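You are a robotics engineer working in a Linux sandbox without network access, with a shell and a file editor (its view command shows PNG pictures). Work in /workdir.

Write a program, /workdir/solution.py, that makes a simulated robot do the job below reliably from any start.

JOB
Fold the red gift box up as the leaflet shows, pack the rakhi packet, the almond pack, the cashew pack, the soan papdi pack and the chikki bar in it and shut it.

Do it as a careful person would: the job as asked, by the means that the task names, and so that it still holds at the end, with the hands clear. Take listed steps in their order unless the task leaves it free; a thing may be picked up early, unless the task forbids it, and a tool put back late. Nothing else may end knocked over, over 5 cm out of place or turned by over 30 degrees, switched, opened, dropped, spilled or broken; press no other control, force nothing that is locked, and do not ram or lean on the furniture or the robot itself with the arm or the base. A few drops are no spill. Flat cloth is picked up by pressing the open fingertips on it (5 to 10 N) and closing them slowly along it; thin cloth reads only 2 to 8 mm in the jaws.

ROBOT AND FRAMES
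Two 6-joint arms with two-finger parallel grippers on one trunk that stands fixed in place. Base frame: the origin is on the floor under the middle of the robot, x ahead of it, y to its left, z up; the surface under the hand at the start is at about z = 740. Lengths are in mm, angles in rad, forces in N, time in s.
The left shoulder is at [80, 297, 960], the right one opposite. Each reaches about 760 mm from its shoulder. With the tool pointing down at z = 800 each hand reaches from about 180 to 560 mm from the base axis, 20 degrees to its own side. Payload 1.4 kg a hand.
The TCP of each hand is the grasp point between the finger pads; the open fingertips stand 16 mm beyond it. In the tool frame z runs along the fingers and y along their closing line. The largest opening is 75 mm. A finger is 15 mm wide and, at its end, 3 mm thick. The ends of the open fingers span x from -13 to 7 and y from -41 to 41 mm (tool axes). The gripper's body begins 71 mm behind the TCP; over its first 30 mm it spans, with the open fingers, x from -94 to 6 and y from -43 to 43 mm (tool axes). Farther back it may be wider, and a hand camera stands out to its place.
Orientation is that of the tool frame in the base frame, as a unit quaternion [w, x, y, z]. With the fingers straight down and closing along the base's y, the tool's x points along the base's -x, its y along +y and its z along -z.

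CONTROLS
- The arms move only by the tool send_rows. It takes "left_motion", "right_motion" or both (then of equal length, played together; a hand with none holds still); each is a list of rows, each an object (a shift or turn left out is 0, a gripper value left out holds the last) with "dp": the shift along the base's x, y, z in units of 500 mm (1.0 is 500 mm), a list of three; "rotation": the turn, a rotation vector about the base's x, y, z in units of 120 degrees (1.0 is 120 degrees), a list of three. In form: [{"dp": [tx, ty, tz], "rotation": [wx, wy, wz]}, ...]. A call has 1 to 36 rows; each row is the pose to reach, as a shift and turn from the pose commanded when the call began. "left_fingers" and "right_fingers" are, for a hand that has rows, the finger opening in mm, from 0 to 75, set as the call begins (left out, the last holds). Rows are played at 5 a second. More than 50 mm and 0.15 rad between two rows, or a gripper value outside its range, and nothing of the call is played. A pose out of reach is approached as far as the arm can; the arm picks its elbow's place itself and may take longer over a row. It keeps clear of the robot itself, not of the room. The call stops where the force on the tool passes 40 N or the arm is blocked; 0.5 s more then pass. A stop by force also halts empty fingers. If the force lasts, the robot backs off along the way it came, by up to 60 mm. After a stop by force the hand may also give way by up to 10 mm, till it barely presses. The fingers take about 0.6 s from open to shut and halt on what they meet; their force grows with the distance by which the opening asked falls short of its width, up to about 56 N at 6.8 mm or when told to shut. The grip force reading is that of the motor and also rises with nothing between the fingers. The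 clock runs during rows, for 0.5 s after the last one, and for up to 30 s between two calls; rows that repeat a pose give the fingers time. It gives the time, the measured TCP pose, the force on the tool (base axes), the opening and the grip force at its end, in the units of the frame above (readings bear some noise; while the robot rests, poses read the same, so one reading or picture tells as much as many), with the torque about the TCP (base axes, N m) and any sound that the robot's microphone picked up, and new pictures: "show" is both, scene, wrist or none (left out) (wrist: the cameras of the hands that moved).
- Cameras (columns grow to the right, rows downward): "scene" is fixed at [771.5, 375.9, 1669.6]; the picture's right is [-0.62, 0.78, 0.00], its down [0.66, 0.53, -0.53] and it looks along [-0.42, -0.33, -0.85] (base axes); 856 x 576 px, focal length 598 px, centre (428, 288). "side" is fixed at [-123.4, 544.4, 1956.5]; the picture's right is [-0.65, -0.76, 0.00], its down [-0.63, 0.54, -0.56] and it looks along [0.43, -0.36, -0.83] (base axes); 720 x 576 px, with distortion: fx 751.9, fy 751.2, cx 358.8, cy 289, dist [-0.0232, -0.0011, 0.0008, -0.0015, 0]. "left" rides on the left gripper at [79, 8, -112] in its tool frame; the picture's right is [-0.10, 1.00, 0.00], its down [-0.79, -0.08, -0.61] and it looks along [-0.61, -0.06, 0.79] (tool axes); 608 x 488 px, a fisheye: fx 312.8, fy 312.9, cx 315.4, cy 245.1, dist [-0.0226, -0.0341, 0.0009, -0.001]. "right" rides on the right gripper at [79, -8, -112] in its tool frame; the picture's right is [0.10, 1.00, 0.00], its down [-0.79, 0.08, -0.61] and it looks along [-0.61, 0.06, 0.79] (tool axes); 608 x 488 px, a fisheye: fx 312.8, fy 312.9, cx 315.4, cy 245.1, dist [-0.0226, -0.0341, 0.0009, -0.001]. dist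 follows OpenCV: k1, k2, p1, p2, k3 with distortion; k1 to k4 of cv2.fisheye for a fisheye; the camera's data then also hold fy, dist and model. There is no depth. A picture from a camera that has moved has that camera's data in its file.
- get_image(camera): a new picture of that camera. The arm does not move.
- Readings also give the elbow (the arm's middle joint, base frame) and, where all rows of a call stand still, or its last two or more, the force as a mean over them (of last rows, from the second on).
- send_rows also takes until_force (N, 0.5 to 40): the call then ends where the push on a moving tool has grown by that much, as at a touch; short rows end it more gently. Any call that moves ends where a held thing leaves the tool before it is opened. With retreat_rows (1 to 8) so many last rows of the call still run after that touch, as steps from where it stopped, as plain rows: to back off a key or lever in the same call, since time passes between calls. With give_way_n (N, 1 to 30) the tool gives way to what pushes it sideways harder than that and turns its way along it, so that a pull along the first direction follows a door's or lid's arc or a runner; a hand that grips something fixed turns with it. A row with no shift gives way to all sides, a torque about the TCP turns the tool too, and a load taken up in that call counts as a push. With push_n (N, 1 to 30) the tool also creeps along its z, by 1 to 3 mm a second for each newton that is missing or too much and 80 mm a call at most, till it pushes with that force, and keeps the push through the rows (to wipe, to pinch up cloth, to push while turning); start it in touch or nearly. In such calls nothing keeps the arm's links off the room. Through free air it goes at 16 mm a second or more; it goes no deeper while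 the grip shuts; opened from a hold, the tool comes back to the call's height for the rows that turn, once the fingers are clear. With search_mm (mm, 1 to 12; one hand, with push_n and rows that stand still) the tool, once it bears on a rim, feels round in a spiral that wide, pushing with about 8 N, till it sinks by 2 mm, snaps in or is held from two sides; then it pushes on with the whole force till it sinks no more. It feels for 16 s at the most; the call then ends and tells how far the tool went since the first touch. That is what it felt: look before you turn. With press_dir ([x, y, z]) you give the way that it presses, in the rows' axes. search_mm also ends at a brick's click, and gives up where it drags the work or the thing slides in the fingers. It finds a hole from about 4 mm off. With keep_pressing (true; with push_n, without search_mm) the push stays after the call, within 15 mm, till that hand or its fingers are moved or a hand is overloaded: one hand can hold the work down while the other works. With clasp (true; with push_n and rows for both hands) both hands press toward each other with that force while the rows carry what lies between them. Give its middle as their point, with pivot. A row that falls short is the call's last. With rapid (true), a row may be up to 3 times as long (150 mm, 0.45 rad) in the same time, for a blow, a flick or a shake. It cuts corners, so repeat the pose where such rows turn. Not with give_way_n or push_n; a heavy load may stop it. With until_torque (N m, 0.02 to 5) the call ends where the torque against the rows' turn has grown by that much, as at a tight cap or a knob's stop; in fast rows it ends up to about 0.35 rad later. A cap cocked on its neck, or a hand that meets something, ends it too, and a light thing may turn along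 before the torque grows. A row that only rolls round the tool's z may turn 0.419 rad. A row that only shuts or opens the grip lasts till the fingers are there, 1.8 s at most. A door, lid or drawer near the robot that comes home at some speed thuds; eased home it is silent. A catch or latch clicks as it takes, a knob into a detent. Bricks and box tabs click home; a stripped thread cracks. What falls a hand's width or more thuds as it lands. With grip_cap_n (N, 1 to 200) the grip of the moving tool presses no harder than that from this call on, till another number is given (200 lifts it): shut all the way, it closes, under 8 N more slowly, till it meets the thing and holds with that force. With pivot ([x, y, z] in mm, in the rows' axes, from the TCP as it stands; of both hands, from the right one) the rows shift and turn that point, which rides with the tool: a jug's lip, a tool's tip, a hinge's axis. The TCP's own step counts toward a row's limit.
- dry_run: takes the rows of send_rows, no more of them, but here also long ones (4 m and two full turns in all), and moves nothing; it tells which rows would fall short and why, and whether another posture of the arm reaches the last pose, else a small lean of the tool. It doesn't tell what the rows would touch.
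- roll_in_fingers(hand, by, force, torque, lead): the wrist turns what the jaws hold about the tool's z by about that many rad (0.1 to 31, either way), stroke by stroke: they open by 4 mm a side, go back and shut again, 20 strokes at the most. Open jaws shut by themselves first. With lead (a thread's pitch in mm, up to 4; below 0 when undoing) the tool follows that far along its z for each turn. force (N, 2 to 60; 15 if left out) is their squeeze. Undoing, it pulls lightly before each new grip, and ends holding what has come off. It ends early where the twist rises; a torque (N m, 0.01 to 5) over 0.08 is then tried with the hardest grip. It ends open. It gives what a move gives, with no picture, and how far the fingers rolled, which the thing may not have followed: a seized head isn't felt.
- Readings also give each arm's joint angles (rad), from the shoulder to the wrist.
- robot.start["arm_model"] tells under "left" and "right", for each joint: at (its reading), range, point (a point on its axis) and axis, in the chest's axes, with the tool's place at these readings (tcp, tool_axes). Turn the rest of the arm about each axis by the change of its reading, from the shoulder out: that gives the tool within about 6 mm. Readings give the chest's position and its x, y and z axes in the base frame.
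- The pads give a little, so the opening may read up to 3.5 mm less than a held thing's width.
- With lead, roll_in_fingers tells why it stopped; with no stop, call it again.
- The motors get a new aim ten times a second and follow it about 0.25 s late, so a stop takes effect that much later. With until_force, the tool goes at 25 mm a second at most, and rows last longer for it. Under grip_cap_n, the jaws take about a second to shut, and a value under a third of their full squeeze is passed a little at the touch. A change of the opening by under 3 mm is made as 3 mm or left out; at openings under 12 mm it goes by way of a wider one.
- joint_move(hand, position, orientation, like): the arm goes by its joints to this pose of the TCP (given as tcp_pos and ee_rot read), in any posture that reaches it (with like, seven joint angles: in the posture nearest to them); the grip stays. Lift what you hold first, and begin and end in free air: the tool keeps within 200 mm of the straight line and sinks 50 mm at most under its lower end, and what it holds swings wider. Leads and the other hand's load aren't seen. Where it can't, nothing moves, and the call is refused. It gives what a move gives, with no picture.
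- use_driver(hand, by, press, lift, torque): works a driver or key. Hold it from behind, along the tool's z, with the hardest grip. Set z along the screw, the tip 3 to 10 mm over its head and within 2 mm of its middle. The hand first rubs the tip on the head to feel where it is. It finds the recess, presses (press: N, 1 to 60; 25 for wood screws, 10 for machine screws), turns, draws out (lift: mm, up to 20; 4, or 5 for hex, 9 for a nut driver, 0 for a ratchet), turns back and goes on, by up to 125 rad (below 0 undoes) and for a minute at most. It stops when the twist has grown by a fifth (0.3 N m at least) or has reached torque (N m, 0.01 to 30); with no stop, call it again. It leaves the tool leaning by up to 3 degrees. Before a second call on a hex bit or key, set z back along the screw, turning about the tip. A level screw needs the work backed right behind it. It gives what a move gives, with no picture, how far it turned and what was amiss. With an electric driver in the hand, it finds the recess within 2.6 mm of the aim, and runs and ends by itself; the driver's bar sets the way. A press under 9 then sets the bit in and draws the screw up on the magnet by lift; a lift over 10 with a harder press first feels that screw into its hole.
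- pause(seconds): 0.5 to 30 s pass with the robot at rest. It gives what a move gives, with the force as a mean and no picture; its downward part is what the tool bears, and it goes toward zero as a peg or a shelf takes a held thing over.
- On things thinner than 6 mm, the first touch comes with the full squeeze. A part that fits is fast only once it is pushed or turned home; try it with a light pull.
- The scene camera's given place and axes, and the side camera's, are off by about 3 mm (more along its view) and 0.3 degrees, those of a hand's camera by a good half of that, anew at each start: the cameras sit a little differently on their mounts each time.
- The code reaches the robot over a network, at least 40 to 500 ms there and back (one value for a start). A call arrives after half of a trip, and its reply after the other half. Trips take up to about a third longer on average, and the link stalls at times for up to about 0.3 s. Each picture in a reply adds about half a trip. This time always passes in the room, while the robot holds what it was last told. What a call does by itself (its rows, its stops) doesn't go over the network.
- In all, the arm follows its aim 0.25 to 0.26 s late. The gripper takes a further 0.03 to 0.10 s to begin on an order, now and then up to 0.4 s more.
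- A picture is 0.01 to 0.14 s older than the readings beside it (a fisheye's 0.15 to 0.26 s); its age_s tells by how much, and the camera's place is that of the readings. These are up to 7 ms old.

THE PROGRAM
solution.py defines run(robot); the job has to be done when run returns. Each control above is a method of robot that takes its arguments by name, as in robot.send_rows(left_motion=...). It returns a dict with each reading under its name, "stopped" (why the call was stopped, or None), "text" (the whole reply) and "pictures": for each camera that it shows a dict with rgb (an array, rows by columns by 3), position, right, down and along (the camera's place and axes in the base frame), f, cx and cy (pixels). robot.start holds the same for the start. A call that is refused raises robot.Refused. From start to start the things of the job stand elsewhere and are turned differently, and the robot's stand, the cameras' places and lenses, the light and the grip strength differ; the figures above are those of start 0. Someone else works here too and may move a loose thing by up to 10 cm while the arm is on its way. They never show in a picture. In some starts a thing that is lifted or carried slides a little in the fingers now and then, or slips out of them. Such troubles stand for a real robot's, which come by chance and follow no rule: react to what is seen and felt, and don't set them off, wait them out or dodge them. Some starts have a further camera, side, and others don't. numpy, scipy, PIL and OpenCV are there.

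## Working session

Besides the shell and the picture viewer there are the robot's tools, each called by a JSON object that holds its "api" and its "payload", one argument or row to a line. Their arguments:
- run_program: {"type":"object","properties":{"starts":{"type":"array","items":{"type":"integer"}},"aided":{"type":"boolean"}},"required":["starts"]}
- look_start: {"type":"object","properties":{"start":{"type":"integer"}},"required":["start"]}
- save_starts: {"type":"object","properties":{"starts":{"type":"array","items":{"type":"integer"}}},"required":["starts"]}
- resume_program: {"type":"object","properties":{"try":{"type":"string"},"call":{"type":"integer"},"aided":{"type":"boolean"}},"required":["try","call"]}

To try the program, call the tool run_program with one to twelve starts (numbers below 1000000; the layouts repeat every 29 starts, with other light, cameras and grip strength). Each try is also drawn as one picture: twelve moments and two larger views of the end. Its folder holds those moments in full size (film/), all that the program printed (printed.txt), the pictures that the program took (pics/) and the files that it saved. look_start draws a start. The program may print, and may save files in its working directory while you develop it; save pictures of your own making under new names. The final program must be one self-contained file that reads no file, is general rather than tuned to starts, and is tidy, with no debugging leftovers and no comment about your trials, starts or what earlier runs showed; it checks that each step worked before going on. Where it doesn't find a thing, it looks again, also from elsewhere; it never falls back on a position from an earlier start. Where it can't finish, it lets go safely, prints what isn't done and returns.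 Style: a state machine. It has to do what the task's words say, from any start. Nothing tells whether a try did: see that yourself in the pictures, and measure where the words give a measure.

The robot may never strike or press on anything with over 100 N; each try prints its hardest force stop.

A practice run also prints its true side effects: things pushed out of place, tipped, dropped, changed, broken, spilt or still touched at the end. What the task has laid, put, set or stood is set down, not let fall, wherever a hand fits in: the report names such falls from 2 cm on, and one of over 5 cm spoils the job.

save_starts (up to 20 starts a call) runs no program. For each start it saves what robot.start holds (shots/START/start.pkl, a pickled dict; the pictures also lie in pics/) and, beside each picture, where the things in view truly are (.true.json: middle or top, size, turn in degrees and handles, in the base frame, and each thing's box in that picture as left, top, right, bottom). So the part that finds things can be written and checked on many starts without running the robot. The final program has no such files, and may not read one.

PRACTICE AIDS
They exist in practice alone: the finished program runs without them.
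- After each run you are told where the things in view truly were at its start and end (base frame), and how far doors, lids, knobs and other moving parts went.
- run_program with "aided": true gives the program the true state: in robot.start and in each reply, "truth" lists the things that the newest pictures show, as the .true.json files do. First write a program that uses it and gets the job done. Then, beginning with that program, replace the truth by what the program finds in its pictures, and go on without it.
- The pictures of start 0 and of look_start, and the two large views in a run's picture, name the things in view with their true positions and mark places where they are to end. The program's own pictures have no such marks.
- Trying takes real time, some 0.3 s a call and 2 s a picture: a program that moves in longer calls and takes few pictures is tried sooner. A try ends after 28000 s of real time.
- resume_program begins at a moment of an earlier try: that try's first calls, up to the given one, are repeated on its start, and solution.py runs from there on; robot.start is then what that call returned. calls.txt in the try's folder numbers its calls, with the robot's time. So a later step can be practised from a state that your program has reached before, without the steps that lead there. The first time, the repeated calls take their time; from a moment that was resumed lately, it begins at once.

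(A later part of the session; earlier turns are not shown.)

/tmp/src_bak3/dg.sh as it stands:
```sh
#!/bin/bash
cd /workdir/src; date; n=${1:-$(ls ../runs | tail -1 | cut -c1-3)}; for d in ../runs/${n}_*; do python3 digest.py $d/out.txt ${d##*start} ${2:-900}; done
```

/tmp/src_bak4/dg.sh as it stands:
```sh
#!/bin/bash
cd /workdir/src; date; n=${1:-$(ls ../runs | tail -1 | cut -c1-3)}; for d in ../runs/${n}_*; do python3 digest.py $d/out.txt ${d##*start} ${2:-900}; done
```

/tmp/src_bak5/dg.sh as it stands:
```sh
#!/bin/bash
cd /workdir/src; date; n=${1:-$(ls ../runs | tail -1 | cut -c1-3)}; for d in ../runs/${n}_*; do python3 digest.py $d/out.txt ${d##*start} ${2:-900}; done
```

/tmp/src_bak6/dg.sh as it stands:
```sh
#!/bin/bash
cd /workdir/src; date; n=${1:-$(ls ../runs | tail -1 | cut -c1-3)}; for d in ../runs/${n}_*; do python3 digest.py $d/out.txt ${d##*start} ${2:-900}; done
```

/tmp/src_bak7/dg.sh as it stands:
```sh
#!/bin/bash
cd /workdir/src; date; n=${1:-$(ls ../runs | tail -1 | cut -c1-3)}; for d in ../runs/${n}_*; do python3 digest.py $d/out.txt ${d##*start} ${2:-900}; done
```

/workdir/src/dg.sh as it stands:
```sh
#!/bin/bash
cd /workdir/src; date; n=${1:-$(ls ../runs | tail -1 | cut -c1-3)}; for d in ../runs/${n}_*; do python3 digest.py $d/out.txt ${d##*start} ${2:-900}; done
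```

```bash
cd /workdir/runs; for s in 1026 1031 1032; do echo == $s; n=$(grep -n "SHUT THE LID" 082_start$s/out.txt | head -1 | cut -d: -f1); m=$(grep -n "CK SHUT" 082_start$s/out.txt | head -1 | cut -d: -f1); sed -n "$n,${m}p" 082_start$s/out.txt | grep -v settle | tail -32 | cut -c1-200; done; cd ../src; cat j_see.py
```

```text
== 1026
483   push [-24.4   0.8  95.8] aim [-21.   -0.   92.4] w 0.0 g 42.1 F [3. 2. 2.] tr 8 0.02 front=90 top=81 inner=98 fore+=90 [385.0, 46.0, 741.0] -176.0 
483   push [-95.3  -3.2  96. ] aim [-94.7  -0.7  98.1] w 0.0 g 39.2 F [ 1. -1.  2.] tr 13 0.04 back=89 lid=65 flap=107 wing+=92 wing-=96 [385.0, 46.0, 741.0] -176.0 
484   in [-19.2   1.   70.2] aim [-14.  -0.  69.] w 0.0 g 42.7 F [2. 1. 0.] tr 4 0.02 front=90 top=81 inner=98 fore+=90 [385.0, 46.0, 741.0] -176.0 
484   in [-100.4   -3.4   74.3] aim [-104.5    0.    76.8] w 0.0 g 39.5 F [ 2. -2.  3.] tr 12 0.03 back=87 lid=81 flap=103 wing+=92 wing-=95 [385.0, 46.0, 741.0] -176.0 
485   out [-100.5   -3.4   74.2] aim [-104.5    0.    76.8] w 0.0 g 40.0 F [ 3. -2.  2.] tr 12 0.03 back=87 lid=81 flap=93 wing+=92 wing-=95 [385.0, 46.0, 741.0] -176.0 
486   light [-102.8   -4.5   48.3] aim [-107.1    0.    54.3] w 0.0 g 39.1 F [1. 1. 4.] tr 21 0.05 back=89 lid=93 flap=87 wing+=92 wing-=95 [385.0, 46.0, 741.0] -176.0 
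487   home [-101.2   -5.2   44.9] aim [-107.2    0.1   54.3] w 0.0 g 38.7 F [ 0.  0. 15.] tr 75 0.21 back=89 lid=93 flap=87 wing+=92 wing-=95 [385.0, 46.0, 741.0] -176.0 
488 see right 45/59  [ 3.9 -5.3] -0.7 top=88/81 inner=89/98 back=91/88 wing-=90/95
488   free [-112.2   -1.5  113.1] aim [-112.    -1.   115.9] w 0.0 g 39.7 F [-0.  0. -1.] tr 9 0.02 back=88 lid=92 flap=87 wing+=92 wing-=95 [385.0, 46.0, 741.0] -176.0 
491 see scene 46/51  [ 2.2 -5.9] -0.6 top=88/81 inner=89/98 aft+=84/90
492 see side 47/61  [ 2.6 -5.8] -0.7 top=88/81 inner=89/98 back=91/88 aft+=84/90 wing-=90/95
493 see left 43/57  None None top=88/81 inner=89/98 back=91/88 aft+=84/90 wing-=90/95
494 see scene 42/48  None None top=88/81 inner=89/98 back=91/88 aft+=84/90 wing-=90/95
495 see side 44/58  None None top=88/81 inner=89/98 back=91/88 aft+=84/90 wing-=90/95
495   scan back 91 -> back=95 0.018
495   scan lid 90 -> lid=90 0.0
495   scan flap 90 -> flap=70 0.07
495   scan back 91 -> back=95 0.018
495   scan lid 90 -> lid=90 0.0
495   scan flap 90 -> flap=70 0.07
495 SECOND LOOK 0.8
495 find_carton [129, 163, 137]
495   scan back 91 -> back=90 lid=90 0.0
495   scan lid 89 -> lid=90 0.001
495   scan flap 90 -> flap=90 0.0
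495   scan back 91 -> back=90 lid=90 0.0
495   scan lid 89 -> lid=90 0.001
495   scan flap 90 -> flap=90 0.0
495   scan wing+ 90 -> wing+=90 0.0
495   scan wing- 90 -> wing-=80 0.0
495   scan flap 90 -> flap=90 0.0
495 CK SHUT [387.  46.] 4 front=88 top=88 inner=89 back=91 lid=89 flap=90 side+=90 fore+=89 aft+=85 wing+=90 side-=90 fore-=89 aft-=86 wing-=90
== 1031
451 see scene 29/36  None None top=89/82 inner=90/98 lid=89/94 flap=90/86 wing-=90/95
452 see side 0/0  None None top=89/82 inner=90/98 lid=89/94 flap=90/86 wing-=90/95
452   scan back 90 -> back=90 0.0
452   scan lid 89 -> lid=89 0.0
452   scan flap 90 -> flap=90 0.0
452   scan back 90 -> back=90 0.0
452   scan lid 89 -> lid=89 0.0
452   scan flap 90 -> flap=90 0.0
452 SECOND LOOK 0.75
452 find_carton [72, 82, 75]
452   scan back 89 -> back=80 lid=100 0.008
452   scan lid 90 -> lid=90 0.0
452   scan flap 90 -> flap=30 0.158
452   scan back 89 -> back=80 lid=100 0.001
452   scan lid 90 -> lid=90 0.0
452   scan flap 30 -> flap=30 0.0
452   scan wing+ 90 -> wing+=90 0.0
452   scan wing- 90 -> wing-=90 0.0
452   scan flap 30 -> flap=30 0.0
452 SECOND LOOK 0.6
452 find_carton [82, 103, 83]
452   scan back 86 -> back=86 0.0
452   scan lid 92 -> lid=92 0.0
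452   scan flap 32 -> flap=35 0.005
452   scan back 86 -> back=86 0.0
452   scan lid 92 -> lid=92 0.0
452   scan flap 32 -> flap=35 0.005
452   scan wing+ 90 -> wing+=90 0.0
452   scan wing- 90 -> wing-=90 0.0
452   scan flap 32 -> flap=35 0.005
452 TROUBLE the carton does not look as expected 
452 CK SHUT [392.  56.] -88 front=87 top=89 inner=90 back=86 lid=92 flap=32 side+=90 fore+=88 aft+=88 wing+=90 side-=89 fore-=89 aft-=88 wing-=90
== 1032
458   push [-96.7  -0.8  96.8] aim [-96.   -0.2  98.2] w 0.0 g 41.2 F [ 1. -2.  2.] tr 12 0.03 back=89 lid=66 flap=109 wing+=93 wing-=95 [385.0, 47.0, 741.0] -178.0 
459   in [-17.    1.4  70. ] aim [-14.   0.  69.] w 0.0 g 37.4 F [ 0. -0.  0.] tr 4 0.03 front=90 top=83 inner=96 fore+=90 [385.0, 47.0, 741.0] -178.0 
459   in [-101.5   -1.    75.9] aim [-104.4   -0.    76.8] w 0.0 g 41.1 F [ 3. -2.  2.] tr 14 0.03 back=87 lid=81 flap=105 wing+=93 wing-=94 [385.0, 47.0, 741.0] -178.0 
460   deeper [-101.5   -0.9   74.2] aim [-104.4   -0.    76.8] w 0.0 g 41.3 F [1. 1. 3.] tr 19 0.04 back=87 lid=81 flap=103 wing+=93 wing-=94 [385.0, 47.0, 741.0] -178.0 
461   out [-101.6   -0.9   74.1] aim [-104.4   -0.    76.8] w 0.0 g 41.3 F [ 0. -0.  3.] tr 19 0.04 back=87 lid=82 flap=93 wing+=93 wing-=94 [385.0, 47.0, 741.0] -178.0 
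462   light [-102.6   -0.7   49.3] aim [-107.1   -0.    54.4] w 0.0 g 41.4 F [0. 1. 4.] tr 20 0.05 back=89 lid=94 flap=86 wing+=93 wing-=94 [385.0, 46.0, 741.0] -178.0 
463   home [-101.1   -0.7   46.5] aim [-107.1   -0.    54.4] w 0.0 g 41.1 F [ 1.  0. 14.] tr 66 0.19 back=89 lid=94 flap=86 wing+=93 wing-=94 [385.0, 46.0, 741.0] -178.0 
464 see right 58/72  [ 2.2 -6.8] 0.5 top=89/83 inner=90/96 back=91/88 wing-=90/94
464   free [-112.1   -1.7  114.5] aim [-113.3   -1.3  116.5] w 0.0 g 40.6 F [ 1. -1. -1.] tr 9 0.02 back=88 lid=93 flap=87 wing+=93 wing-=94 [385.0, 46.0, 741.0] -178.0 
467 see scene 39/54  [ 1.7 -6.3] 0.5 top=89/83 inner=90/96 back=91/88
468 see side 0/0  [ 1.7 -6.3] 0.5 top=89/83 inner=90/96 back=91/88 wing-=90/94
469 see left 43/56  None None top=89/83 inner=90/96 wing-=90/94
470 see scene 40/53  None None top=89/83 inner=90/96 wing-=90/94
471 see side 0/0  None None top=89/83 inner=90/96 wing-=90/94
471   scan back 91 -> back=95 0.02
471   scan lid 90 -> lid=90 0.0
471   scan flap 90 -> flap=65 0.06
471   scan back 91 -> back=95 0.02
471   scan lid 90 -> lid=90 0.0
471   scan flap 90 -> flap=65 0.06
471 SECOND LOOK 0.77
471 find_carton [83, 109, 142]
471   scan back 90 -> back=90 0.0
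471   scan lid 89 -> lid=89 0.0
471   scan flap 90 -> flap=90 0.0
471   scan back 90 -> back=90 0.0
471   scan lid 89 -> lid=89 0.0
471   scan flap 90 -> flap=90 0.0
471   scan wing+ 90 -> wing+=90 0.0
471   scan wing- 90 -> wing-=90 0.0
471   scan flap 90 -> flap=90 0.0
471 CK SHUT [385.  48.] 2 front=89 top=89 inner=90 back=90 lid=89 flap=90 side+=90 fore+=87 aft+=88 wing+=90 side-=90 fore-=90 aft-=86 wing-=90
from i_pack import *  #DEV
# ---------------------------------------------------------------- finding things

# Two sets of places to look from: x, y outward, z and the tilt ahead.
LOOKOUTS = (((380, 110, 980, 12), (420, 330, 1010, 28), (320, 300, 950, -10)),
            ((340, 130, 950, -5), (430, 160, 1010, 30), (390, 330, 980, 10)))
# The hue of each pack (degrees, against the table's colour): middle, spread; least and most saturation.
HUES = {"rakhi packet": (80, 12, 0.3, 2), "soan papdi pack": (140, 35, 0.1, 2), "chikki bar": (48, 16, 0.45, 2),
        "almond pack": (22, 20, 0.12, 0.55)}
# The leaflet's board, and spots (along, up) on its red pictures and on the white between them.
BOARD, BOARD_LEAN = np.array([420.0, 297]), rad(28)
PICTURES = [(a, 222) for a in range(-162, 163, 81)] + [(a, 134) for a in range(-81, 163, 81)]
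PICTURES += [(a + b, 45 + c) for a in (-101, 101) for b, c in ((-18, 0), (18, 0), (0, 18), (0, -18))]
BLANKS = [(a, b) for a in range(-162, 163, 81) for b in (183, 275)] + [(a, 45) for a in (-180, -40, 20, 185)]
BLANKS += [(-162, 134), (-140, 90), (140, 95)]


def ground(xs, ys, step, z=TABLE):
    """A level grid of points."""
    return np.stack(np.meshgrid(np.arange(*xs, step), np.arange(*ys, step), [z], indexing="ij"), -1)[:, :, 0]


def lattice(*spans):
    """All combinations of offsets, each from minus its span to plus its span in so many steps."""
    return np.array(list(product(*(np.linspace(-span, span, count) if count > 1 else [0] for span, count in spans))))


def ramp(value, low, high):
    return np.clip((value - low) / (high - low), 0, 1)


def stencil(polygons, heading, step):
    """A square mask of the polygons, turned about its middle."""
    radius = int(max(norm(polygon).max() for polygon in polygons) / step) + 1
    mask = np.zeros((2 * radius + 1,) * 2, "u1")
    for polygon in polygons:
        corners = (polygon @ about(Z, heading)[:2, :2].T)[:, ::-1] / step + radius
        cv2.fillPoly(mask, [np.round(corners * 16).astype("i4")], 1, shift=4)
    return mask.astype("f4")


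def best_matches(evidence, grid, headings, kernel):
    """For each heading the place (x, y, z, heading) where its kernel answers most, and that answer."""
    places, answers = [], []
    for heading in headings:
        answer = cv2.filter2D(evidence.astype("f4"), -1, kernel(heading), borderType=cv2.BORDER_CONSTANT)
        places.append([*grid.reshape(-1, 3)[answer.argmax()], heading])
        answers.append(answer.max())
    return np.array(places), np.array(answers)


def card_evidence(colour):
    """Plus one for red card, minus one for anything else that is not black."""
    return np.where(redness(colour) > 0.3, 1.0, -1.0 * (colour.max(-1) > 55))


def fold_trials(name):
    """Angles to try for a crease: alone, and along with those of the creases that spring back with it."""
    low = -60 if name[:-1] in ("fore", "aft") else 0
    trials = [{name: angle} for angle in rad(np.arange(low, 121, 5))]
    if "side" in name:
        trials += [{name: angle, **dict.fromkeys(family(name)[1:], 0.0)} for angle in rad(np.arange(0, 71, 5))]
    beyond = {"front": ("top", "inner"), "back": ("lid",)}.get(name)
    for angle, next_angle in product(rad(np.arange(0, 101, 10)), repeat=2) if beyond else ():
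        trials.append({name: angle, **dict.fromkeys(beyond, next_angle)})
    return trials


def pack_evidence(name, tones):
    """How much each cell of a map of tones looks like the pack's top."""
    if name in HUES:
        hue, spread, least, most = HUES[name]
        off, saturation = abs(deg(np.arctan2(tones[..., 1], tones[..., 0])) - hue), norm(tones[..., :2])
        saturated = ramp(saturation, least / 2, least) * ramp(saturation, most + 0.2, most)
        return ramp(off, spread + 5, spread - 5) * saturated
    soft = cv2.GaussianBlur(tones, (0, 0), 2)
    print_contrast = cv2.GaussianBlur(abs(tones - soft)[..., 2], (0, 0), 1.5)
    return ramp(print_contrast, 0.025, 0.08) * ramp(norm(soft[..., :2]), 0.25, 0.15) * ramp(soft[..., 2], -0.7, -0.35)


class Finder:
    """Finds the carton, its folds, the packs and the furniture in pictures."""

    def __init__(self, rig):
        self.rig, self.tracker, self.white = rig, rig.tracker, {}

    def look_around(self, lookouts):
        views = []
        for arm, (x, y, z, tilt) in product(self.rig.arms, lookouts):
            arm.travel(frame([x, y * SIDE[arm.hand], z], DOWN @ about(Y, -rad(tilt))), 75, rest=1, look=True)
            views.append(self.rig.views[-1])
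        return views + self.rig.snap()

    def refit(self, views):
        for view in sorted(views, key=lambda view: view.name in HANDS):
            self.rig.see(view)

    def find_carton(self, views):
        """Looks for the carton, folded as it is thought to be, all over the table."""
        grid, before = ground((100, 900), (-700, 700), 6), self.tracker.snapshot()
        evidence = sum(card_evidence(view.colours(grid)) * ~self.rig.hidden(view, grid) for view in views)
        frames = panel_frames(np.eye(4), self.tracker.angles)
        outlines = [place(T, PANELS[name].rim)[:, :2] for name, T in frames.items()]
        headings = rad(np.arange(0, 360, 4))
        places, answers = best_matches(evidence, grid, headings, lambda heading: stencil(outlines, heading, 6))
        fits = [(sum(view.found for view in views), before)] if self.rig.tracking else []
        for _ in range(2):  # the blank's two ends look much alike
            x, y, _, heading = places[answers.argmax()]
            answers[abs(wrap(headings - heading)) < 0.8] = -np.inf
            self.tracker.restore(before)
            self.tracker.assume([0, 1, 2], [x, y, heading], [12, 12, 0.06])
            self.refit(views)
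            fits.append((sum(view.found for view in views), self.tracker.snapshot()))
        log("find_carton", [f[0] for f in fits])  #DEV
        self.tracker.restore(max(fits, key=lambda fit: fit[0])[1])
        self.refit(views)

    def silhouette(self, view):
        """A function that tells how many square mm of red a set of panel frames explains in the view."""
        height, width = view.rgb.shape[:2]
        pixels = ground((1.5, width), (1.5, height), 3)[..., :2].swapaxes(0, 1)
        rays = view.rays(pixels)
        points = view.eye + rays * ((view.eye[2] - TABLE) / np.maximum(-rays[..., 2:], 0.15))
        evidence = card_evidence(view.sample(pixels)) * ~self.rig.hidden(view, points)
        distance = np.minimum(norm(points - view.eye), norm(self.tracker.box[:3, 3] - view.eye) + 200)
        evidence *= (3 * distance / view.focal[0]) ** 2

        def explained(frames):
            mask = np.zeros(evidence.shape, "u1")
            for name, T in frames.items():
                corners = view.project(place(T, PANELS[name].rim)) / 3 - 0.5
                cv2.fillPoly(mask, [np.round(corners * 16).astype("i4")], 1, shift=4)
            return evidence[mask > 0].sum()

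        return explained

    def scan_folds(self, views, names):
        """Tries all angles of these creases against the views' silhouettes; returns those that are not as thought."""
        views, changed = [self.silhouette(view) for view in views], {}
        for name in names:
            angles = {**self.tracker.angles, **changed}
            trials = [{name: angles[name]}, *fold_trials(name)]
            gains = np.array([sum(explained(self.tracker.frames(**{**changed, **trial})) for explained in views)
                              for trial in trials])
            off = np.array([max(abs(angle - angles[crease]) for crease, angle in trial.items()) for trial in trials])
            area = sum(4 * PANELS[member].half[:2].prod() for member in family(name))
            gains = (gains - gains[0]) / area - 0.03 * off
            log("  scan", name, round(deg(angles[name])), "->", astr({k: deg(v) for k, v in trials[gains.argmax()].items()}), round(gains.max(), 3))  #DEV
            if gains.max() > 0.12 and off[gains.argmax()] > rad(8):
                changed.update(trials[gains.argmax()])
        return changed

    def check_folds(self, views, names):
        """Corrects those of the creases that stand otherwise than thought."""
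        changed = self.scan_folds(views, names)
        if changed:
            self.tracker.loosen(2)
            for name, angle in changed.items():
                self.tracker.assume_fold(name, angle, rad(6))
            self.refit(views)

    def tones(self, view, points):
        """Colours against the table's, as logarithms: red over green, green over blue, and brightness."""
        c = np.log((view.colours(points) + 8) / (self.white[view.name] + 8))
        return np.stack([c[..., 0] - c[..., 1], c[..., 1] - c[..., 2], c.mean(-1)], -1)

    def learn_white(self, views):
        grid, samples = ground((360, 620), (-380, 600), 12), {}
        for view in views:
            colours = view.colours(grid)[~self.rig.hidden(view, grid)]
            samples.setdefault(view.name, []).extend([*colours[redness(colours) < 0.2], (130, 130, 120)])
        self.white = {name: np.median(rows, 0).astype("f4") for name, rows in samples.items()}

    def table_border(self, views, grid):
        """The row of the grid at which the table's colour ends all along, and how clearly it does."""
        profile = np.zeros(len(grid) - 2)
        for view in views:
            tones = self.tones(view, grid) * (3, 3, 1)
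            tones[self.rig.hidden(view, grid) | (tones[..., 0] > 0.5)] = np.nan
            steps = np.ma.masked_invalid(tones[2:] - tones[:-2])
            step = norm(np.ma.median(steps, 1).filled(0)) * ramp(steps[..., 0].count(1), 8, 30)
            profile += ramp(step, 0.06, 0.4)
        return grid[profile.argmax() + 1, 0], profile.max() - np.median(profile)

    def find_table(self, views):
        """Finds the table's near edge, and the wall at its right end."""
        edge, clearness = self.table_border(views, ground((120, 420), (-400, 600), 4))
        log("table", edge[0], round(clearness, 2))  #DEV
        self.rig.table_edge = edge[0] if clearness > 1.5 else SHELF[0][0, 3] + SHELF[1][0]  # else it is under the shelf
        foot, clearness = self.table_border(views, ground((self.rig.table_edge, 720), (-760, -380), 4).swapaxes(0, 1))
        log("wall", foot[1], round(clearness, 2))  #DEV
        if clearness > 0.6:
            self.rig.furniture["wall"] = frame([500, foot[1] - 192, 1000]), np.array([700, 200, 700])

    def find_leaflet(self, views):
        spots = np.array([(up * np.sin(BOARD_LEAN), a, up * np.cos(BOARD_LEAN)) for a, up in PICTURES + BLANKS])
        weights = np.r_[np.ones(len(PICTURES)), -np.ones(len(BLANKS))] / len(PICTURES)
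        best = np.array([780, 0, TABLE, 0])
        for offsets in (lattice((260, 27), (500, 46), (0, 1), (0.8, 11)), lattice((20, 9), (20, 9), (0, 1), (0.16, 9))):
            points = place(level_poses(best + offsets)[:, None], spots)
            answers = sum((ramp(redness(view.colours(points)), 0.08, 0.2) * view.shows(view.project(points))) @ weights
                          for view in views)
            answers *= box_gap((best + offsets)[:, None, :3], 0, panel_boxes(self.tracker.frames(), NAMES)) > 20
            best = best + offsets[answers.argmax()]
        log("leaflet", best[:2], deg(best[3]), round(answers.max(), 2))  #DEV
        if answers.max() > 0.9:
            middle = frame(np.zeros(3), about(Y, BOARD_LEAN), (-20, 0, -BOARD[1] / 2))
            self.rig.furniture["leaflet"] = level_poses(best) @ middle, np.array([26, *(BOARD / 2 + 6)])

    def fit_pack(self, pack, views, turn=0.2):
        """Fits the pack's edges to the views near where it is thought to be; returns its pose and their sharpness."""
        spots, normals, frames = *pack.edges(), self.tracker.frames()
        best = np.append(pack.pose[:3, 3], heading_of(pack.pose))
        points, sights = place(pack.pose, spots), []
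        for view in views:
            shown = ~self.rig.hidden(view, points, [pack.name])
            shown &= (spots[:, 2] > 0) | ((normals @ local(pack.pose, view.eye)) > norm(pack.size))
            shown &= card_depth(frames, view.eye, unit(points - view.eye)) > norm(points - view.eye) - 12
            if shown[spots[:, 2] > 0].mean() > 0.55:
                sights.append((view, shown, norm(best[:3] - view.eye) / view.focal[0]))
        if not sights:
            return pack.pose, 0.0
        for reach, count, heights, turn in ((16, 9, 1, turn), (4, 7, 5, 0.08), (1.5, 5, 5, 0.025)):
            places = best + lattice((reach, count), (reach, count), (reach, heights), (turn, max(int(turn / 0.08), 5)))
            poses, total, weight = level_poses(places)[:, None], 0, 0
            for view, shown, pixel in sights:
                across = normals[shown] * max(reach / 5, 0.8 * pixel)
                inside, outside = (np.log(view.colours(place(poses, spots[shown] + s * across)) + 8) for s in (-1, 1))
                contrast = norm(inside - outside)
                total, weight = total + (contrast / (contrast + 0.25)).sum(1) / pixel, weight + shown.sum() / pixel
            sharpness = total / weight - 0.001 * (places[:, 2] - pack.pose[2, 3]) ** 2
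            best = places[sharpness.argmax()]
        return level_poses(best), sharpness.max()

    def pose_pack(self, pack, views, near):
        """Fits a loose pack near that place, lying flat or else on its edge; returns the sharpness of its edges."""
        fits = []
        for order, doubt in ([0, 1, 2], 0), ([0, 2, 1], 0.07):
            pack.seat, pack.size = None, np.array(SIZES[pack.name], float)[order]
            pack.pose = level_poses(np.array([*near[:2], TABLE + pack.size[2] / 2, near[3]]))
            for _ in range(1 + pack.standing):
                pack.pose, sharpness = self.fit_pack(pack, views, np.pi / 2)
            fits.append((sharpness - doubt, pack.size, pack.pose))
            if sharpness > 0.47:
                break
        sharpness, pack.size, pack.pose = max(fits, key=lambda fit: fit[0])
        return sharpness

    def find_packs(self, views, names):
        """Looks for these packs all over the table; those that are not found are no longer known."""
        known = {name: self.rig.packs.pop(name, None) or Pack(name, None) for name in names}
        grid = ground((self.rig.table_edge - 30, 900), (-650, 750), 3, TABLE + 19)
        sights = [(self.tones(view, grid), ~self.rig.hidden(view, grid)) for view in views]
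        for name in sorted(names, key=lambda name: [*HUES, name].index(name)):
            evidence = sum(pack_evidence(name, tones) * shown for tones, shown in sights)
            evidence /= np.maximum(sum(shown for _, shown in sights), min(len(views), 2))
            evidence *= box_gap(grid[..., None, :], 0, self.rig.solids(NAMES)) > 6
            corners = np.array([(-1, -1), (1, -1), (1, 1), (-1, 1)]) * SIZES[name][:2] / 2

            def kernel(heading):
                outer = stencil([corners + 12 * np.sign(corners)], heading, 3)
                inner = cv2.erode(outer, cv2.getStructuringElement(cv2.MORPH_ELLIPSE, (9, 9)), borderValue=0)
                return inner / inner.sum() - 0.6 * (outer - inner) / (outer - inner).sum()

            places, answers = best_matches(evidence, grid, rad(np.arange(0, 180, 12)), kernel)
            pack = known[name]
            sharpness = self.pose_pack(pack, views, places[answers.argmax()])
            pack.dev = answers.max(), sharpness  #DEV
            log("find_pack", name, pack.pose[:3, 3], pack.size, round(answers.max(), 2), round(sharpness, 2))  #DEV
            if answers.max() > 0.2 and sharpness > 0.36:
                self.rig.packs[name] = pack

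    def confirm(self, pack, views):
        """Finds the pack where it is thought to be, or else anywhere; tells whether it was found."""
        for least, more in ((0.5, list), (0.44, self.rig.snap)):
            views = views + more()
            pose, sharpness = self.fit_pack(pack, views)
            log("  confirm", pack.name, pose[:3, 3] - pack.pose[:3, 3], round(sharpness, 2))  #DEV
            if sharpness > least:
                pack.pose = pose
                return True
        self.find_packs(views, [pack.name])
        return pack.name in self.rig.packs

    def check_packs(self, views):
        """Looks again for the loose packs whose places the views show empty."""
        gone = [pack.name for pack in self.rig.loose_packs() if 0 < self.fit_pack(pack, views)[1] < 0.33]
        if gone:
            log("gone", gone)  #DEV
            self.find_packs(views, gone)
```

```bash
cd /workdir/src; ./dg.sh 082 420; cd ../runs; grep -h -c "SECOND LOOK" 082*/out.txt | tr '\n' ' '; echo; grep -A1 "SECOND LOOK" 082_start10{22,23,24,25,27,28,29,30,33}/out.txt 078*/out.txt 079*/out.txt 080*/out.txt| grep -v '^--' | cut -c1-100
```

```text
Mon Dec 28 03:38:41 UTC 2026
1022 ^Sl ^Cl ^Kr slide pI pW+ pS+ fS+ dragl pS- fS- EARS sS- sS+ fFr tuck [HEARD r 2 (left held thing left the tool; the co] [STOP r 2 (left held thing left the tool; the com] click dragl fW+ fW+ pW- fW- pF fF fB ^Rl ^Al ^Cl ^Sl ^Kr shut OK 914
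1023 ^Cl ^Sl ^Rl slide slide pI [STOP r 6 (left F 40 N (the readings are from aft] pW+ pS+ fS+ dragl pS- fS- EARS sS- sS+ fFr tuck dragl fW+ fW+ pW- [STOP r 6 (right arm was blocked (hand on somethi] fW- pF fF fB ^Rl ^Al ^Cl ^Sl ^Kr shut OK 885
1024 ^Rl drawKr drawKr ^Kr slide slide pI pW+ pS+! fS+ dragl pS-! fS- EARS sS- sS+ sS- fFr tuck [HEARD r 3 (left held thing left the tool; the co] [STOP r 3 (left held thing left the tool; the com] [HEARD r 2 (left held thing left the tool; the co] [STOP r 2 (left held thing left the tool; the com] [HEARD r 3 (left held thing left the tool; the co] [STOP r 3 (left held thing left the tool; the com] [HEARD r 2 (left held t
1025 ^Rl ^Cl slide slide pI pW+ pS+! fS+ dragl pS-! fS- EARS sS- sS+ fFr tuck dragl fW+ pW- fW- pF fF fB ^Rl ^Al ^Cl ^Sl drawKr ^Kr shut OK 877
1026 ^Cl ^Al slide slide slide slide pI pW+ pW+ pS+ fS+ dragl pS- fS- EARS sS- sS+ fFr tuck dragl dragl fW+ fW+ pW- fW- pF fF fB drawRl ^Rl ^Al ^Cl ^Cl ^Sl ^Kr shut dragr dragr [TROUBLE the carton does not lie as expected] dragr dragr [TROUBLE the carton does not look as expected] END SHUT t 1204.0
1027 ^Kr slide pI pW+ pS+ fS+ dragl pS- fS- EARS sS- sS+ fFr tuck dragl fW+ pW- fW- pF fF fB ^Rl ^Al ^Cl ^Sl drawKr drawKr ^Kr [TROUBLE no free way for the right arm] ^Kr shut OK 845
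1028 ^Kr slide slide slide slide slide pI pW+ pS+! fS+ dragl pS- pS- fS- EARS sS- sS+ fFr tuck dragl fW+ pW- fW- pF fF fB ^Rl drawAl [TROUBLE the almond pack is not where it was] drawAl ^Al ^Al ^Cl drawSl ^Sl ^Kr shut OK 1000
1029 ^Kr ^Al ^Cl ^Sl slide slide pI pW+ pS+ fS+ dragl pS- fS- e- a- [gone ['chikki bar']] e+ a+ sS- sS+ fFr tuck dragl [gone ['chikki bar']] fW+ pW- [STOP r 6 (right arm was blocked (hand on somethi] fW- pF fF fB ^Rl ^Al ^Cl ^Sl ^Kr ^Kr shut OK 913
1030 ^Al slide ^Kr slide slide slide ^Sl pI pW+ pS+ fS+ [STOP r 5 (right F 40 N (the readings are from af] [TROUBLE r 5 (right F 40 N (the readings are from] fS+ dragl pS- pS- [STOP r 6 (left arm was blocked (hand on somethin] fS- EARS sS- sS+ fFr tuck dragl fW+ fW+ pW- fW- pF fF fB ^Rl ^Al ^Cl ^Sl ^Kr shut OK 1138
1031 ^Sl slide pI pW+ pW+ pW+ pS+ fS+ pS- fS- EARS sS- sS+ fFr tuck dragl pW+ dragl fW+ pW- fW- pF fF fB ^Rl ^Rl ^Al ^Al ^Cl ^Sl ^Kr shut [TROUBLE the carton does not look as expected] dragr [TROUBLE the carton does not look as expected] dragr [TROUBLE the carton does not lie as expected] dragr [TROUBLE the carton does not lie as expected] dragr [TROUBLE the carton does not lie as expected] dragr [TROUBLE the carton does 
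1032 ^Al ^Kr slide slide pI [STOP r 6 (left F 40 N (the readings are from aft] pW+ pS+ fS+ [STOP r 4 (right F 40 N (the readings are from af] [TROUBLE r 4 (right F 40 N (the readings are from] fS+ dragl pS- fS- EARS sS- sS+ fFr tuck dragl fW+ fW+ pW- fW- pF fF fB ^Rl ^Al ^Cl ^Sl ^Kr shut dragl dragl dragr [TROUBLE the carton does not lie as expected] dragr [TROUBLE the carton does not lie as expected] dragr dragr [TROUBLE
1033 ^Rl slide ^Al pI pW+ pS+ fS+ dragl pS- fS- EARS sS- sS+ fFr tuck dragl fW+ fW+ pW- fW- pF fF fB ^Rl ^Al ^Cl ^Sl ^Kr shut OK 909
2 0 0 0 5 0 0 0 0 4 8 0 
082_start1022/out.txt:260 SECOND LOOK 0.82
082_start1022/out.txt-260 find_carton [342, 342, 147]
082_start1022/out.txt:260 SECOND LOOK 0.84
082_start1022/out.txt-260 find_carton [341, 342, 147]
079_start1021/out.txt:426 SECOND LOOK 0.74
079_start1021/out.txt-426 find_carton [71, 66, 64]
```

```bash
cd /workdir/src; cat e_arms.py
```

```text
from d_track import *  #DEV
# ---------------------------------------------------------------- moving the arms

NO_FORCE = np.zeros(3)
SHELF = frame([40, 0, 860]), np.array([140, 415, 36])
TRUNK = frame([0, 0, 1200]), np.array([90, 150, 330])
# Shifts (ahead, outward, up) from a way's ends to places where it may make a stop.
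DETOURS = np.array([(x, y, z) for z in (60, 130) for x, y in
                    ((0, 0), (-70, 0), (70, 0), (0, 100), (-60, 200), (60, 100), (0, -70), (-60, -120))])


class Trouble(Exception):
    """A step could not be done as planned."""


class Stopped(Trouble):
    """The robot has cut a move short."""


def load_offset(hand, q, force, tip):
    """How far the soft joints must be told beyond q for the tool point to push with that force; and its share of
    the most that the arm may trail its command."""
    T, points, axes = chain(hand, q)
    levers = np.cross(axes, place(T, tip)[..., None, :] - points)
    offset = apply(levers, force) / STIFFNESS
    return offset, np.maximum(norm(apply(flip(levers), offset)) / 130, norm(apply(flip(axes), offset)) / 0.41)


class Arm:
    """One arm, moved in true poses: its errors, friction and softness are made up for."""

    def __init__(self, rig, hand):
        self.rig, self.hand, self.tracker = rig, hand, rig.tracker
        self.reset()
        self.in_step, self.held, self.grasp = True, None, None

    def reset(self, sent=None):
        """Takes that pose or the measured one for the commanded one, till the next rest in free air tells better."""
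        self.in_step = False
        self.sent = read_pose(self.hand, self.rig.reply) if sent is None else sent
        self.aim = self.wish = self.q
        self.push, self.tip, self.lag, self.trim = NO_FORCE, TIP, np.zeros(6), np.zeros(6)

    @property
    def q(self):
        return solve_joints(self.hand, read_pose(self.hand, self.rig.reply))[0]

    @property
    def pose(self):
        return self.tracker.true_pose(self.hand, self.q)

    @property
    def goal(self):
        return self.tracker.true_pose(self.hand, self.aim)

    @property
    def height(self):
        """How far the working point is over the table."""
        return place(self.pose, self.tip)[2] - TABLE

    @property
    def opening(self):
        return self.rig.reply[self.hand + "_gripper_width"]

    @property
    def squeeze(self):
        return self.rig.reply[self.hand + "_finger_force"]

    @property
    def force(self):
        return np.array(self.rig.reply[self.hand + "_contact_force"])

    @property
    def other(self):
        return self.rig.arms[1 - HANDS.index(self.hand)]

    def balls(self, poses=None, opening=None):
        q = solve_joints(self.hand, self.pose if poses is None else poses)[0]
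        burden = self.held.filling(self.grasp) if self.held else ()
        return balls(self.hand, q, self.opening if opening is None else opening, burden)

    def rows(self, q, forces, tip):
        """The poses to tell the arm for a path of joint readings, with a push at the tool point."""
        rows, last = [], self.sent
        offset, strain = load_offset(self.hand, q, forces, tip)
        for wish in q + self.trim + offset / np.maximum(strain, 1)[:, None]:
            self.lag = np.clip(self.lag + (wish - self.wish) / 0.002, -1, 1)
            self.wish = wish
            T = chain(self.hand, np.clip(wish + self.lag * FRICTION_LAG, LOW, HIGH))[0]
            count = int(np.max(np.divide(apart(last, T), (49, 0.147)))) + 1
            rows += list(blend(last, T, np.arange(1, count + 1) / count, np.zeros(3)))
            last = T
        self.aim, self.push, self.tip = q[-1], np.broadcast_to(forces, (len(q), 3))[-1], tip
        return rows

    def drive(self, q, forces, tip, rest=1, fingers=None, cap=200, look=False):
        grip = {} if fingers is None else {self.hand + "_fingers": float(np.clip(fingers, 0, 75)), "grip_cap_n": cap}
        self.rig.play({self: self.rows(q, forces, tip)}, rest, look, **grip)

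    def glide(self, poses, forces=NO_FORCE, tip=TIP, step=30, turn=0.12, **how):
        """Moves through true poses, the tool point going straight from one to the next."""
        poses = np.reshape(poses, (-1, 4, 4))
        path, pushes, A, a = [], [], self.goal, self.push
        for B, b in zip(poses, np.broadcast_to(forces, (len(poses), 3))):
            force_step = 3 if norm(b) > norm(a) else 6
            shift = norm(place(B, tip) - place(A, tip))
            count = int(max(shift / step, apart(A, B)[1] / turn, norm(b - a) / force_step)) + 1
            t = np.arange(1, count + 1) / count
            path.append(blend(A, B, t, tip))
            pushes.append(a + t[:, None] * (b - a))
            A, a = B, b
        self.drive(self.tracker.joints(self.hand, np.concatenate(path))[0], np.concatenate(pushes), tip, **how)

    def stay(self, rest=1, **how):
        self.drive(self.aim[None], self.push, self.tip, rest, **how)

    def settle(self, within=2.0, tries=2):
        """Takes out what the arm, in free air, has come to rest off its goal."""
        for _ in range(tries):
            log("   settle", self.hand, place(self.pose, self.tip) - place(self.goal, self.tip), deg(self.q - self.aim))  #DEV
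            if norm(place(self.pose, self.tip) - place(self.goal, self.tip)) < within:
                return
            miss = self.aim - self.q
            self.trim = self.trim + np.clip(miss, -0.02, 0.02) * (abs(miss) > 0.0025)
            self.stay(0)

    def approach(self, pose, tip=TIP):
        """Takes a close look from a pose just clear of the work, and comes to rest there exactly."""
        self.glide(pose, tip=tip, step=20, look=True)
        self.rig.verify()
        self.settle()

    def rise(self, by=70, **how):
        self.glide(shifted(self.goal, Z * by), rest=int("look" in how), **how)

    def room(self, poses, opening, boxes=None, tips=True, table=TABLE):
        """For each pose, the least gap (mm) between this arm and the table or the boxes."""
        centres, radii = self.balls(poses, opening)
        gap = (centres[..., TIP_BALLS:, 2] - radii[TIP_BALLS:]).min(-1) - table + 4
        if not tips:
            centres, radii = centres[..., TIP_BALLS:, :], radii[TIP_BALLS:]
        return np.minimum(gap, box_gap(centres, radii, self.rig.solids() if boxes is None else boxes))

    def gap_to(self, poses, opening, others):
        """For each pose, the least gap between this arm and the given balls."""
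        (centres, radii), (far, far_radii) = self.balls(poses, opening), others
        far_radii = np.broadcast_to(far_radii, far.shape[:-1]).ravel()
        parts = np.array_split(centres.reshape(-1, 3), centres.size // 1500 + 1)  # few distances at a time
        gaps = np.concatenate([(cdist(part, far.reshape(-1, 3)) - far_radii).min(1) for part in parts])
        return (gaps.reshape(centres.shape[:-1]) - radii).min(-1)

    def parking(self):
        side = SIDE[self.hand]
        return frame([310, 310 * side, 930], DOWN)

    def route(self, target, opening, start=None, others=None):
        """Joint postures that lead to the target without touching anything, or None."""
        start = self.goal if start is None else start
        others = others or self.other.balls()

        def gaps(q):
            T = self.tracker.true_pose(self.hand, q)
            low = T[:, 2, 3] - TABLE - 20
            return np.minimum.reduce([self.room(T, opening), self.gap_to(T, opening, others) - 10, low])

        ends = np.array([start, target])
        stops = [ends, self.parking()[None]] + [shifted(ends, by * (1, SIDE[self.hand], 1)) for by in DETOURS]
        nodes, margins = self.tracker.joints(self.hand, np.concatenate(stops))
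        room = gaps(nodes)
        usable = [i for i in range(1, len(nodes)) if i == 1 or (margins[i] > 0.03 and room[i] > 12)]
        queue, reached = [(0.0, 0.0, [0])], set()
        while queue:
            _, spent, path = heapq.heappop(queue)
            i = path[-1]
            if i in reached:
                continue
            if len(path) > 1:
                a, b = nodes[path[-2]], nodes[i]
                t = np.linspace(0, 1, int(abs(b - a).max() / 0.05) + 3)
                needed = np.minimum(12, np.minimum(room[path[-2]] - 2 + 60 * t, room[i] - 2 + 60 * (1 - t)))
                if (gaps(a + (b - a) * t[:, None]) < needed).any():
                    continue
            if i == 1:
                return nodes[path]
            reached.add(i)
            for j in usable:
                cost = spent + norm(nodes[j] - nodes[i]) + 0.2
                heapq.heappush(queue, (cost + norm(nodes[1] - nodes[j]), cost, path + [j]))
        return None

    def follow(self, nodes, **how):
        """Runs through joint postures at the pace that the rows allow."""
        path = []
        for a, b in zip(nodes, nodes[1:]):
            T = chain(self.hand, np.linspace(a, b, 9))[0]
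            count = int(8 * max(np.max(np.divide(apart(A, B), (40, 0.135))) for A, B in zip(T, T[1:]))) + 1
            path.append(np.linspace(a, b, count + 1)[1:])
        self.trim = np.zeros(6)
        self.drive(np.concatenate(path), NO_FORCE, TIP, **how)
        if apart(self.sent, read_pose(self.hand, self.rig.reply))[0] > 9: log("TRAIL", self.hand, read_pose(self.hand, self.rig.reply)[:3, 3] - self.sent[:3, 3], self.tracker.joints(self.hand, self.goal)[1])  #DEV
        self.in_step &= apart(self.sent, read_pose(self.hand, self.rig.reply))[0] < 17

    def regain(self):
        """After a stop or a row that fell short: lifts the hand clear and learns where it is commanded to be."""
        for _ in range(4):
            if self.in_step:
                return
            if self.room(self.pose, self.opening) < 8 or self.pose[2, 3] < TABLE + 35 or norm(self.force) > 9:
                self.rise(30)
                continue
            self.stay(2)
            wanted, got = chain(self.hand, self.aim)[0], read_pose(self.hand, self.rig.reply)
            log("resync", self.hand, got[:3, 3] - wanted[:3, 3])  #DEV
            self.sent = frame(self.sent[:3, 3] + got[:3, 3] - wanted[:3, 3],
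                              self.sent[:3, :3] @ wanted[:3, :3].T @ got[:3, :3])
            self.aim, self.in_step = self.q, True
            self.wish = self.aim + self.trim

    def release(self):
        """Stops pushing, sets down or lets go what the fingers hold, and lifts the hand clear."""
        if self.held and self.squeeze > 3 and self.opening > self.held.size[1] - 7:
            drop = np.linspace(0, self.held.pose[2, 3] - self.held.size[2] / 2 - TABLE + 8, 20)
            with suppress(Stopped):
                self.rig.play({self: list(shifted(self.sent, -Z * drop[:, None]))}, until_force=5)
            self.reset()
        width, self.held = self.opening + 12 * (self.squeeze > 2.5 and self.opening > 1), None
        with suppress(Stopped):
            self.glide(self.pose if self.push.any() else self.goal, rest=2, fingers=width)
        if self.goal[2, 3] < TABLE + 110:
            self.glide(shifted(self.goal, Z * (TABLE + 120 - self.goal[2, 3])), step=15)

    def travel(self, target, opening=None, **how):
        """Goes to a pose in free air, sending the other arm away if it is in the way."""
        self.regain()
        width = self.opening if opening is None else max(opening, self.opening)
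        nodes = self.route(target, width) if self.gap_to(target, width, self.other.balls()) > 25 else None
        if nodes is None and not self.other.push.any():
            self.other.park()
            nodes = self.route(target, width)
        if nodes is None:
            raise Trouble(f"no free way for the {self.hand} arm")
        self.follow(nodes, **{"rest": 0, "fingers": opening, **how})
        if not self.in_step:
            self.regain()
            self.glide(target, **how)

    def park(self):
        self.regain()
        if apart(self.goal, self.parking())[0] > 30:
            nodes = self.route(self.parking(), self.opening)
            if nodes is None:
                raise Trouble(f"the {self.hand} arm cannot withdraw")
            self.follow(nodes, rest=0)




def agreement(views):
    """The share of the carton's edges that the views show where they are expected."""
    return (sum(view.found for view in views) + 4) / (sum(view.expected for view in views) + 4)


class Rig:
    """The robot, what it knows of the scene, and the calls between the two."""

    def __init__(self, robot):
        self.robot, self.reply = robot, robot.start
        self.tracker, self.tracking = Tracker(), False
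        self.arms = [Arm(self, hand) for hand in HANDS]
        self.packs, self.furniture, self.table_edge = {}, {"shelf": SHELF, "trunk": TRUNK}, None
        self.fixed_cameras = ["scene"] + ["side"] * ("side" in robot.start["pictures"])
        self.views = [self.view(name, picture) for name, picture in robot.start["pictures"].items()]
        self.clicks = 0

    def call(self, control, **order):
        reply = control(**order)
        self.reply = {**self.reply, **reply}
        self.clicks += reply.get("text", "").count("click")
        record(self, order, reply)  #DEV
        for arm in self.arms:
            if arm.held:
                arm.held.pose = arm.pose @ arm.grasp
        for name, picture in (reply.get("pictures") or {}).items():
            self.views = self.views[-11:] + [self.view(name, picture)]
            if self.tracking:
                self.see(self.views[-1])
        return reply

    def play(self, paths, rest=1, look=False, **order):
        """Plays each arm's rows together, and rests."""
        count = max(len(rows) for rows in paths.values()) + rest
        for first in range(0, count, 36):
            parts = {}
            for arm, rows in paths.items():
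                part = np.array(rows + rows[-1:] * (count - len(rows)))[first:first + 36]
                shifts = (part[:, :3, 3] - arm.sent[:3, 3]) / 500
                turns = rotvec(part[:, :3, :3] @ arm.sent[:3, :3].T) / rad(120)
                motion = [{"dp": shift.tolist(), "rotation": turn.tolist()} for shift, turn in zip(shifts, turns)]
                order[arm.hand + "_motion"] = motion
                parts[arm], arm.sent = [arm.sent, *part], part[-1]
            if look and first + 36 >= count:
                order["show"] = "wrist"
            reply, order = self.call(self.robot.send_rows, **order), {}
            if "out of reach" in reply["text"] or reply["stopped"]: log("STOP", reply["stopped"], [l[:200] for l in reply["text"].split("\n") if "reach" in l]); log("  trail", [np.round(apart(arm.sent, read_pose(arm.hand, reply)), 2).tolist() for arm in paths])  #DEV
            if reply["stopped"]:
                for arm in self.arms:
                    arm.reset()
                raise Stopped(reply["stopped"])
            short = re.search(r"out of reach.*?row (\d+).*?short by ([\d.]+) mm", reply["text"])
            if short:
                return self.fall_short(paths, parts, int(short[1]), float(short[2]))

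    def fall_short(self, paths, parts, row, miss):
        """A call has ended that many mm short of a row that is out of reach; only a small miss is put up with."""
        for arm, part in parts.items():
            share = 1 - min(miss / max(apart(*part[row - 1:row + 1])[0], 1), 1)
            arm.sent, arm.in_step = blend(*part[row - 1:row + 1], np.array([share]), np.zeros(3))[0], False
        if any(apart(arm.sent, rows[-1])[0] > (30 if arm.push.any() else 8) for arm, rows in paths.items()):
            for arm in paths:
                arm.reset(arm.sent)
            raise Stopped("a pose is out of the arm's reach")

    def view(self, name, picture):
        view = View(name, picture)
        view.postures = {arm.hand: (arm.q, arm.opening) for arm in self.arms}
        view.q = view.postures[name][0] if name in HANDS else None
        self.tracker.aim(view)
        return view

    def see(self, view):
        """Lets a picture correct what is known, unless it does not show the carton about as expected."""
        before, fits = self.tracker.snapshot(), []
        for slip in (0, 9):
            self.tracker.loosen(slip, 0)
            view.found, view.expected = self.tracker.see(view, self.hidden)
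            fits.append((agreement([view]) - slip / 70, view.found, view.expected, self.tracker.snapshot()))
            self.tracker.restore(before)
            if agreement([view]) > 0.7:
                break
        share, view.found, view.expected, after = max(fits, key=lambda fit: fit[0])
        self.tracker.restore(after if share > 0.55 and view.expected else before)
        self.tracker.aim(view)
        for pack in self.packs.values():
            if pack.seat is not None:
                pack.pose = self.tracker.box @ pack.seat
        seen(self, view)  #DEV

    def snap(self, *hands):
        """New pictures from the fixed cameras and from these hands."""
        names = [*self.fixed_cameras, *hands]
        for name in names:
            self.call(self.robot.get_image, camera=name)
        return self.views[-len(names):]

    def verify(self):
        """Makes sure that the carton lies as it is thought to, by the newest picture and if need be by more."""
        newest = self.views[-1:]
        if agreement(newest) < 0.68 and agreement(newest + self.snap()) < 0.66:
            raise Trouble("the carton does not lie as expected")

    def hidden(self, view, points, skip=()):
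        """Which points the view cannot show for the arms, the furniture or the packs."""
        rows = []
        for hand, (q, opening) in view.postures.items():
            tool = view.tool if hand == view.name else self.tracker.true_pose(hand, q)
            centres, radii = balls(hand, solve_joints(hand, tool)[0], opening)
            keep = norm(centres - view.eye) > radii + 12
            rows.append(np.c_[centres, radii + (4 if hand == view.name else 8)][keep])
        boxes = self.solids(NAMES + ["trunk", "wall", *skip])
        boxes += [arm.held.box for arm in self.arms if arm.held and arm.held.name not in skip]
        rows, flat = np.vstack(rows), points.reshape(-1, 3)
        hidden = ~view.shows(view.project(flat), 2)
        hidden[~hidden] = view.behind(flat[~hidden], rows[:, :3], rows[:, 3], [(T, half + 4) for T, half in boxes])
        return hidden.reshape(points.shape[:-1])

    def loose_packs(self):
        return [pack for pack in self.packs.values() if pack.seat is None]

    def solids(self, skip=()):
        """Boxes (pose, half size) that the arms must not touch."""
        held = [arm.held for arm in self.arms]
        boxes = [pack.box for name, pack in self.packs.items() if name not in skip and pack not in held]
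        panels = panel_boxes(self.tracker.frames(), [name for name in NAMES if name not in skip])
        boxes += [(T, half) for T, half in panels if T[2, 3] + abs(T[2, :3]) @ half > TABLE + 9]
        return boxes + [box for name, box in self.furniture.items() if name not in skip]

    def origin(self, name):
        """The frame of a crease, of a pack, of the box or of the room."""
        if name in FOLDS:
            return self.tracker.frames()[PANELS[name].parent] @ PANELS[name].crease
        return self.tracker.box if name == "box" else np.eye(4) if name == "room" else self.packs[name].pose
```

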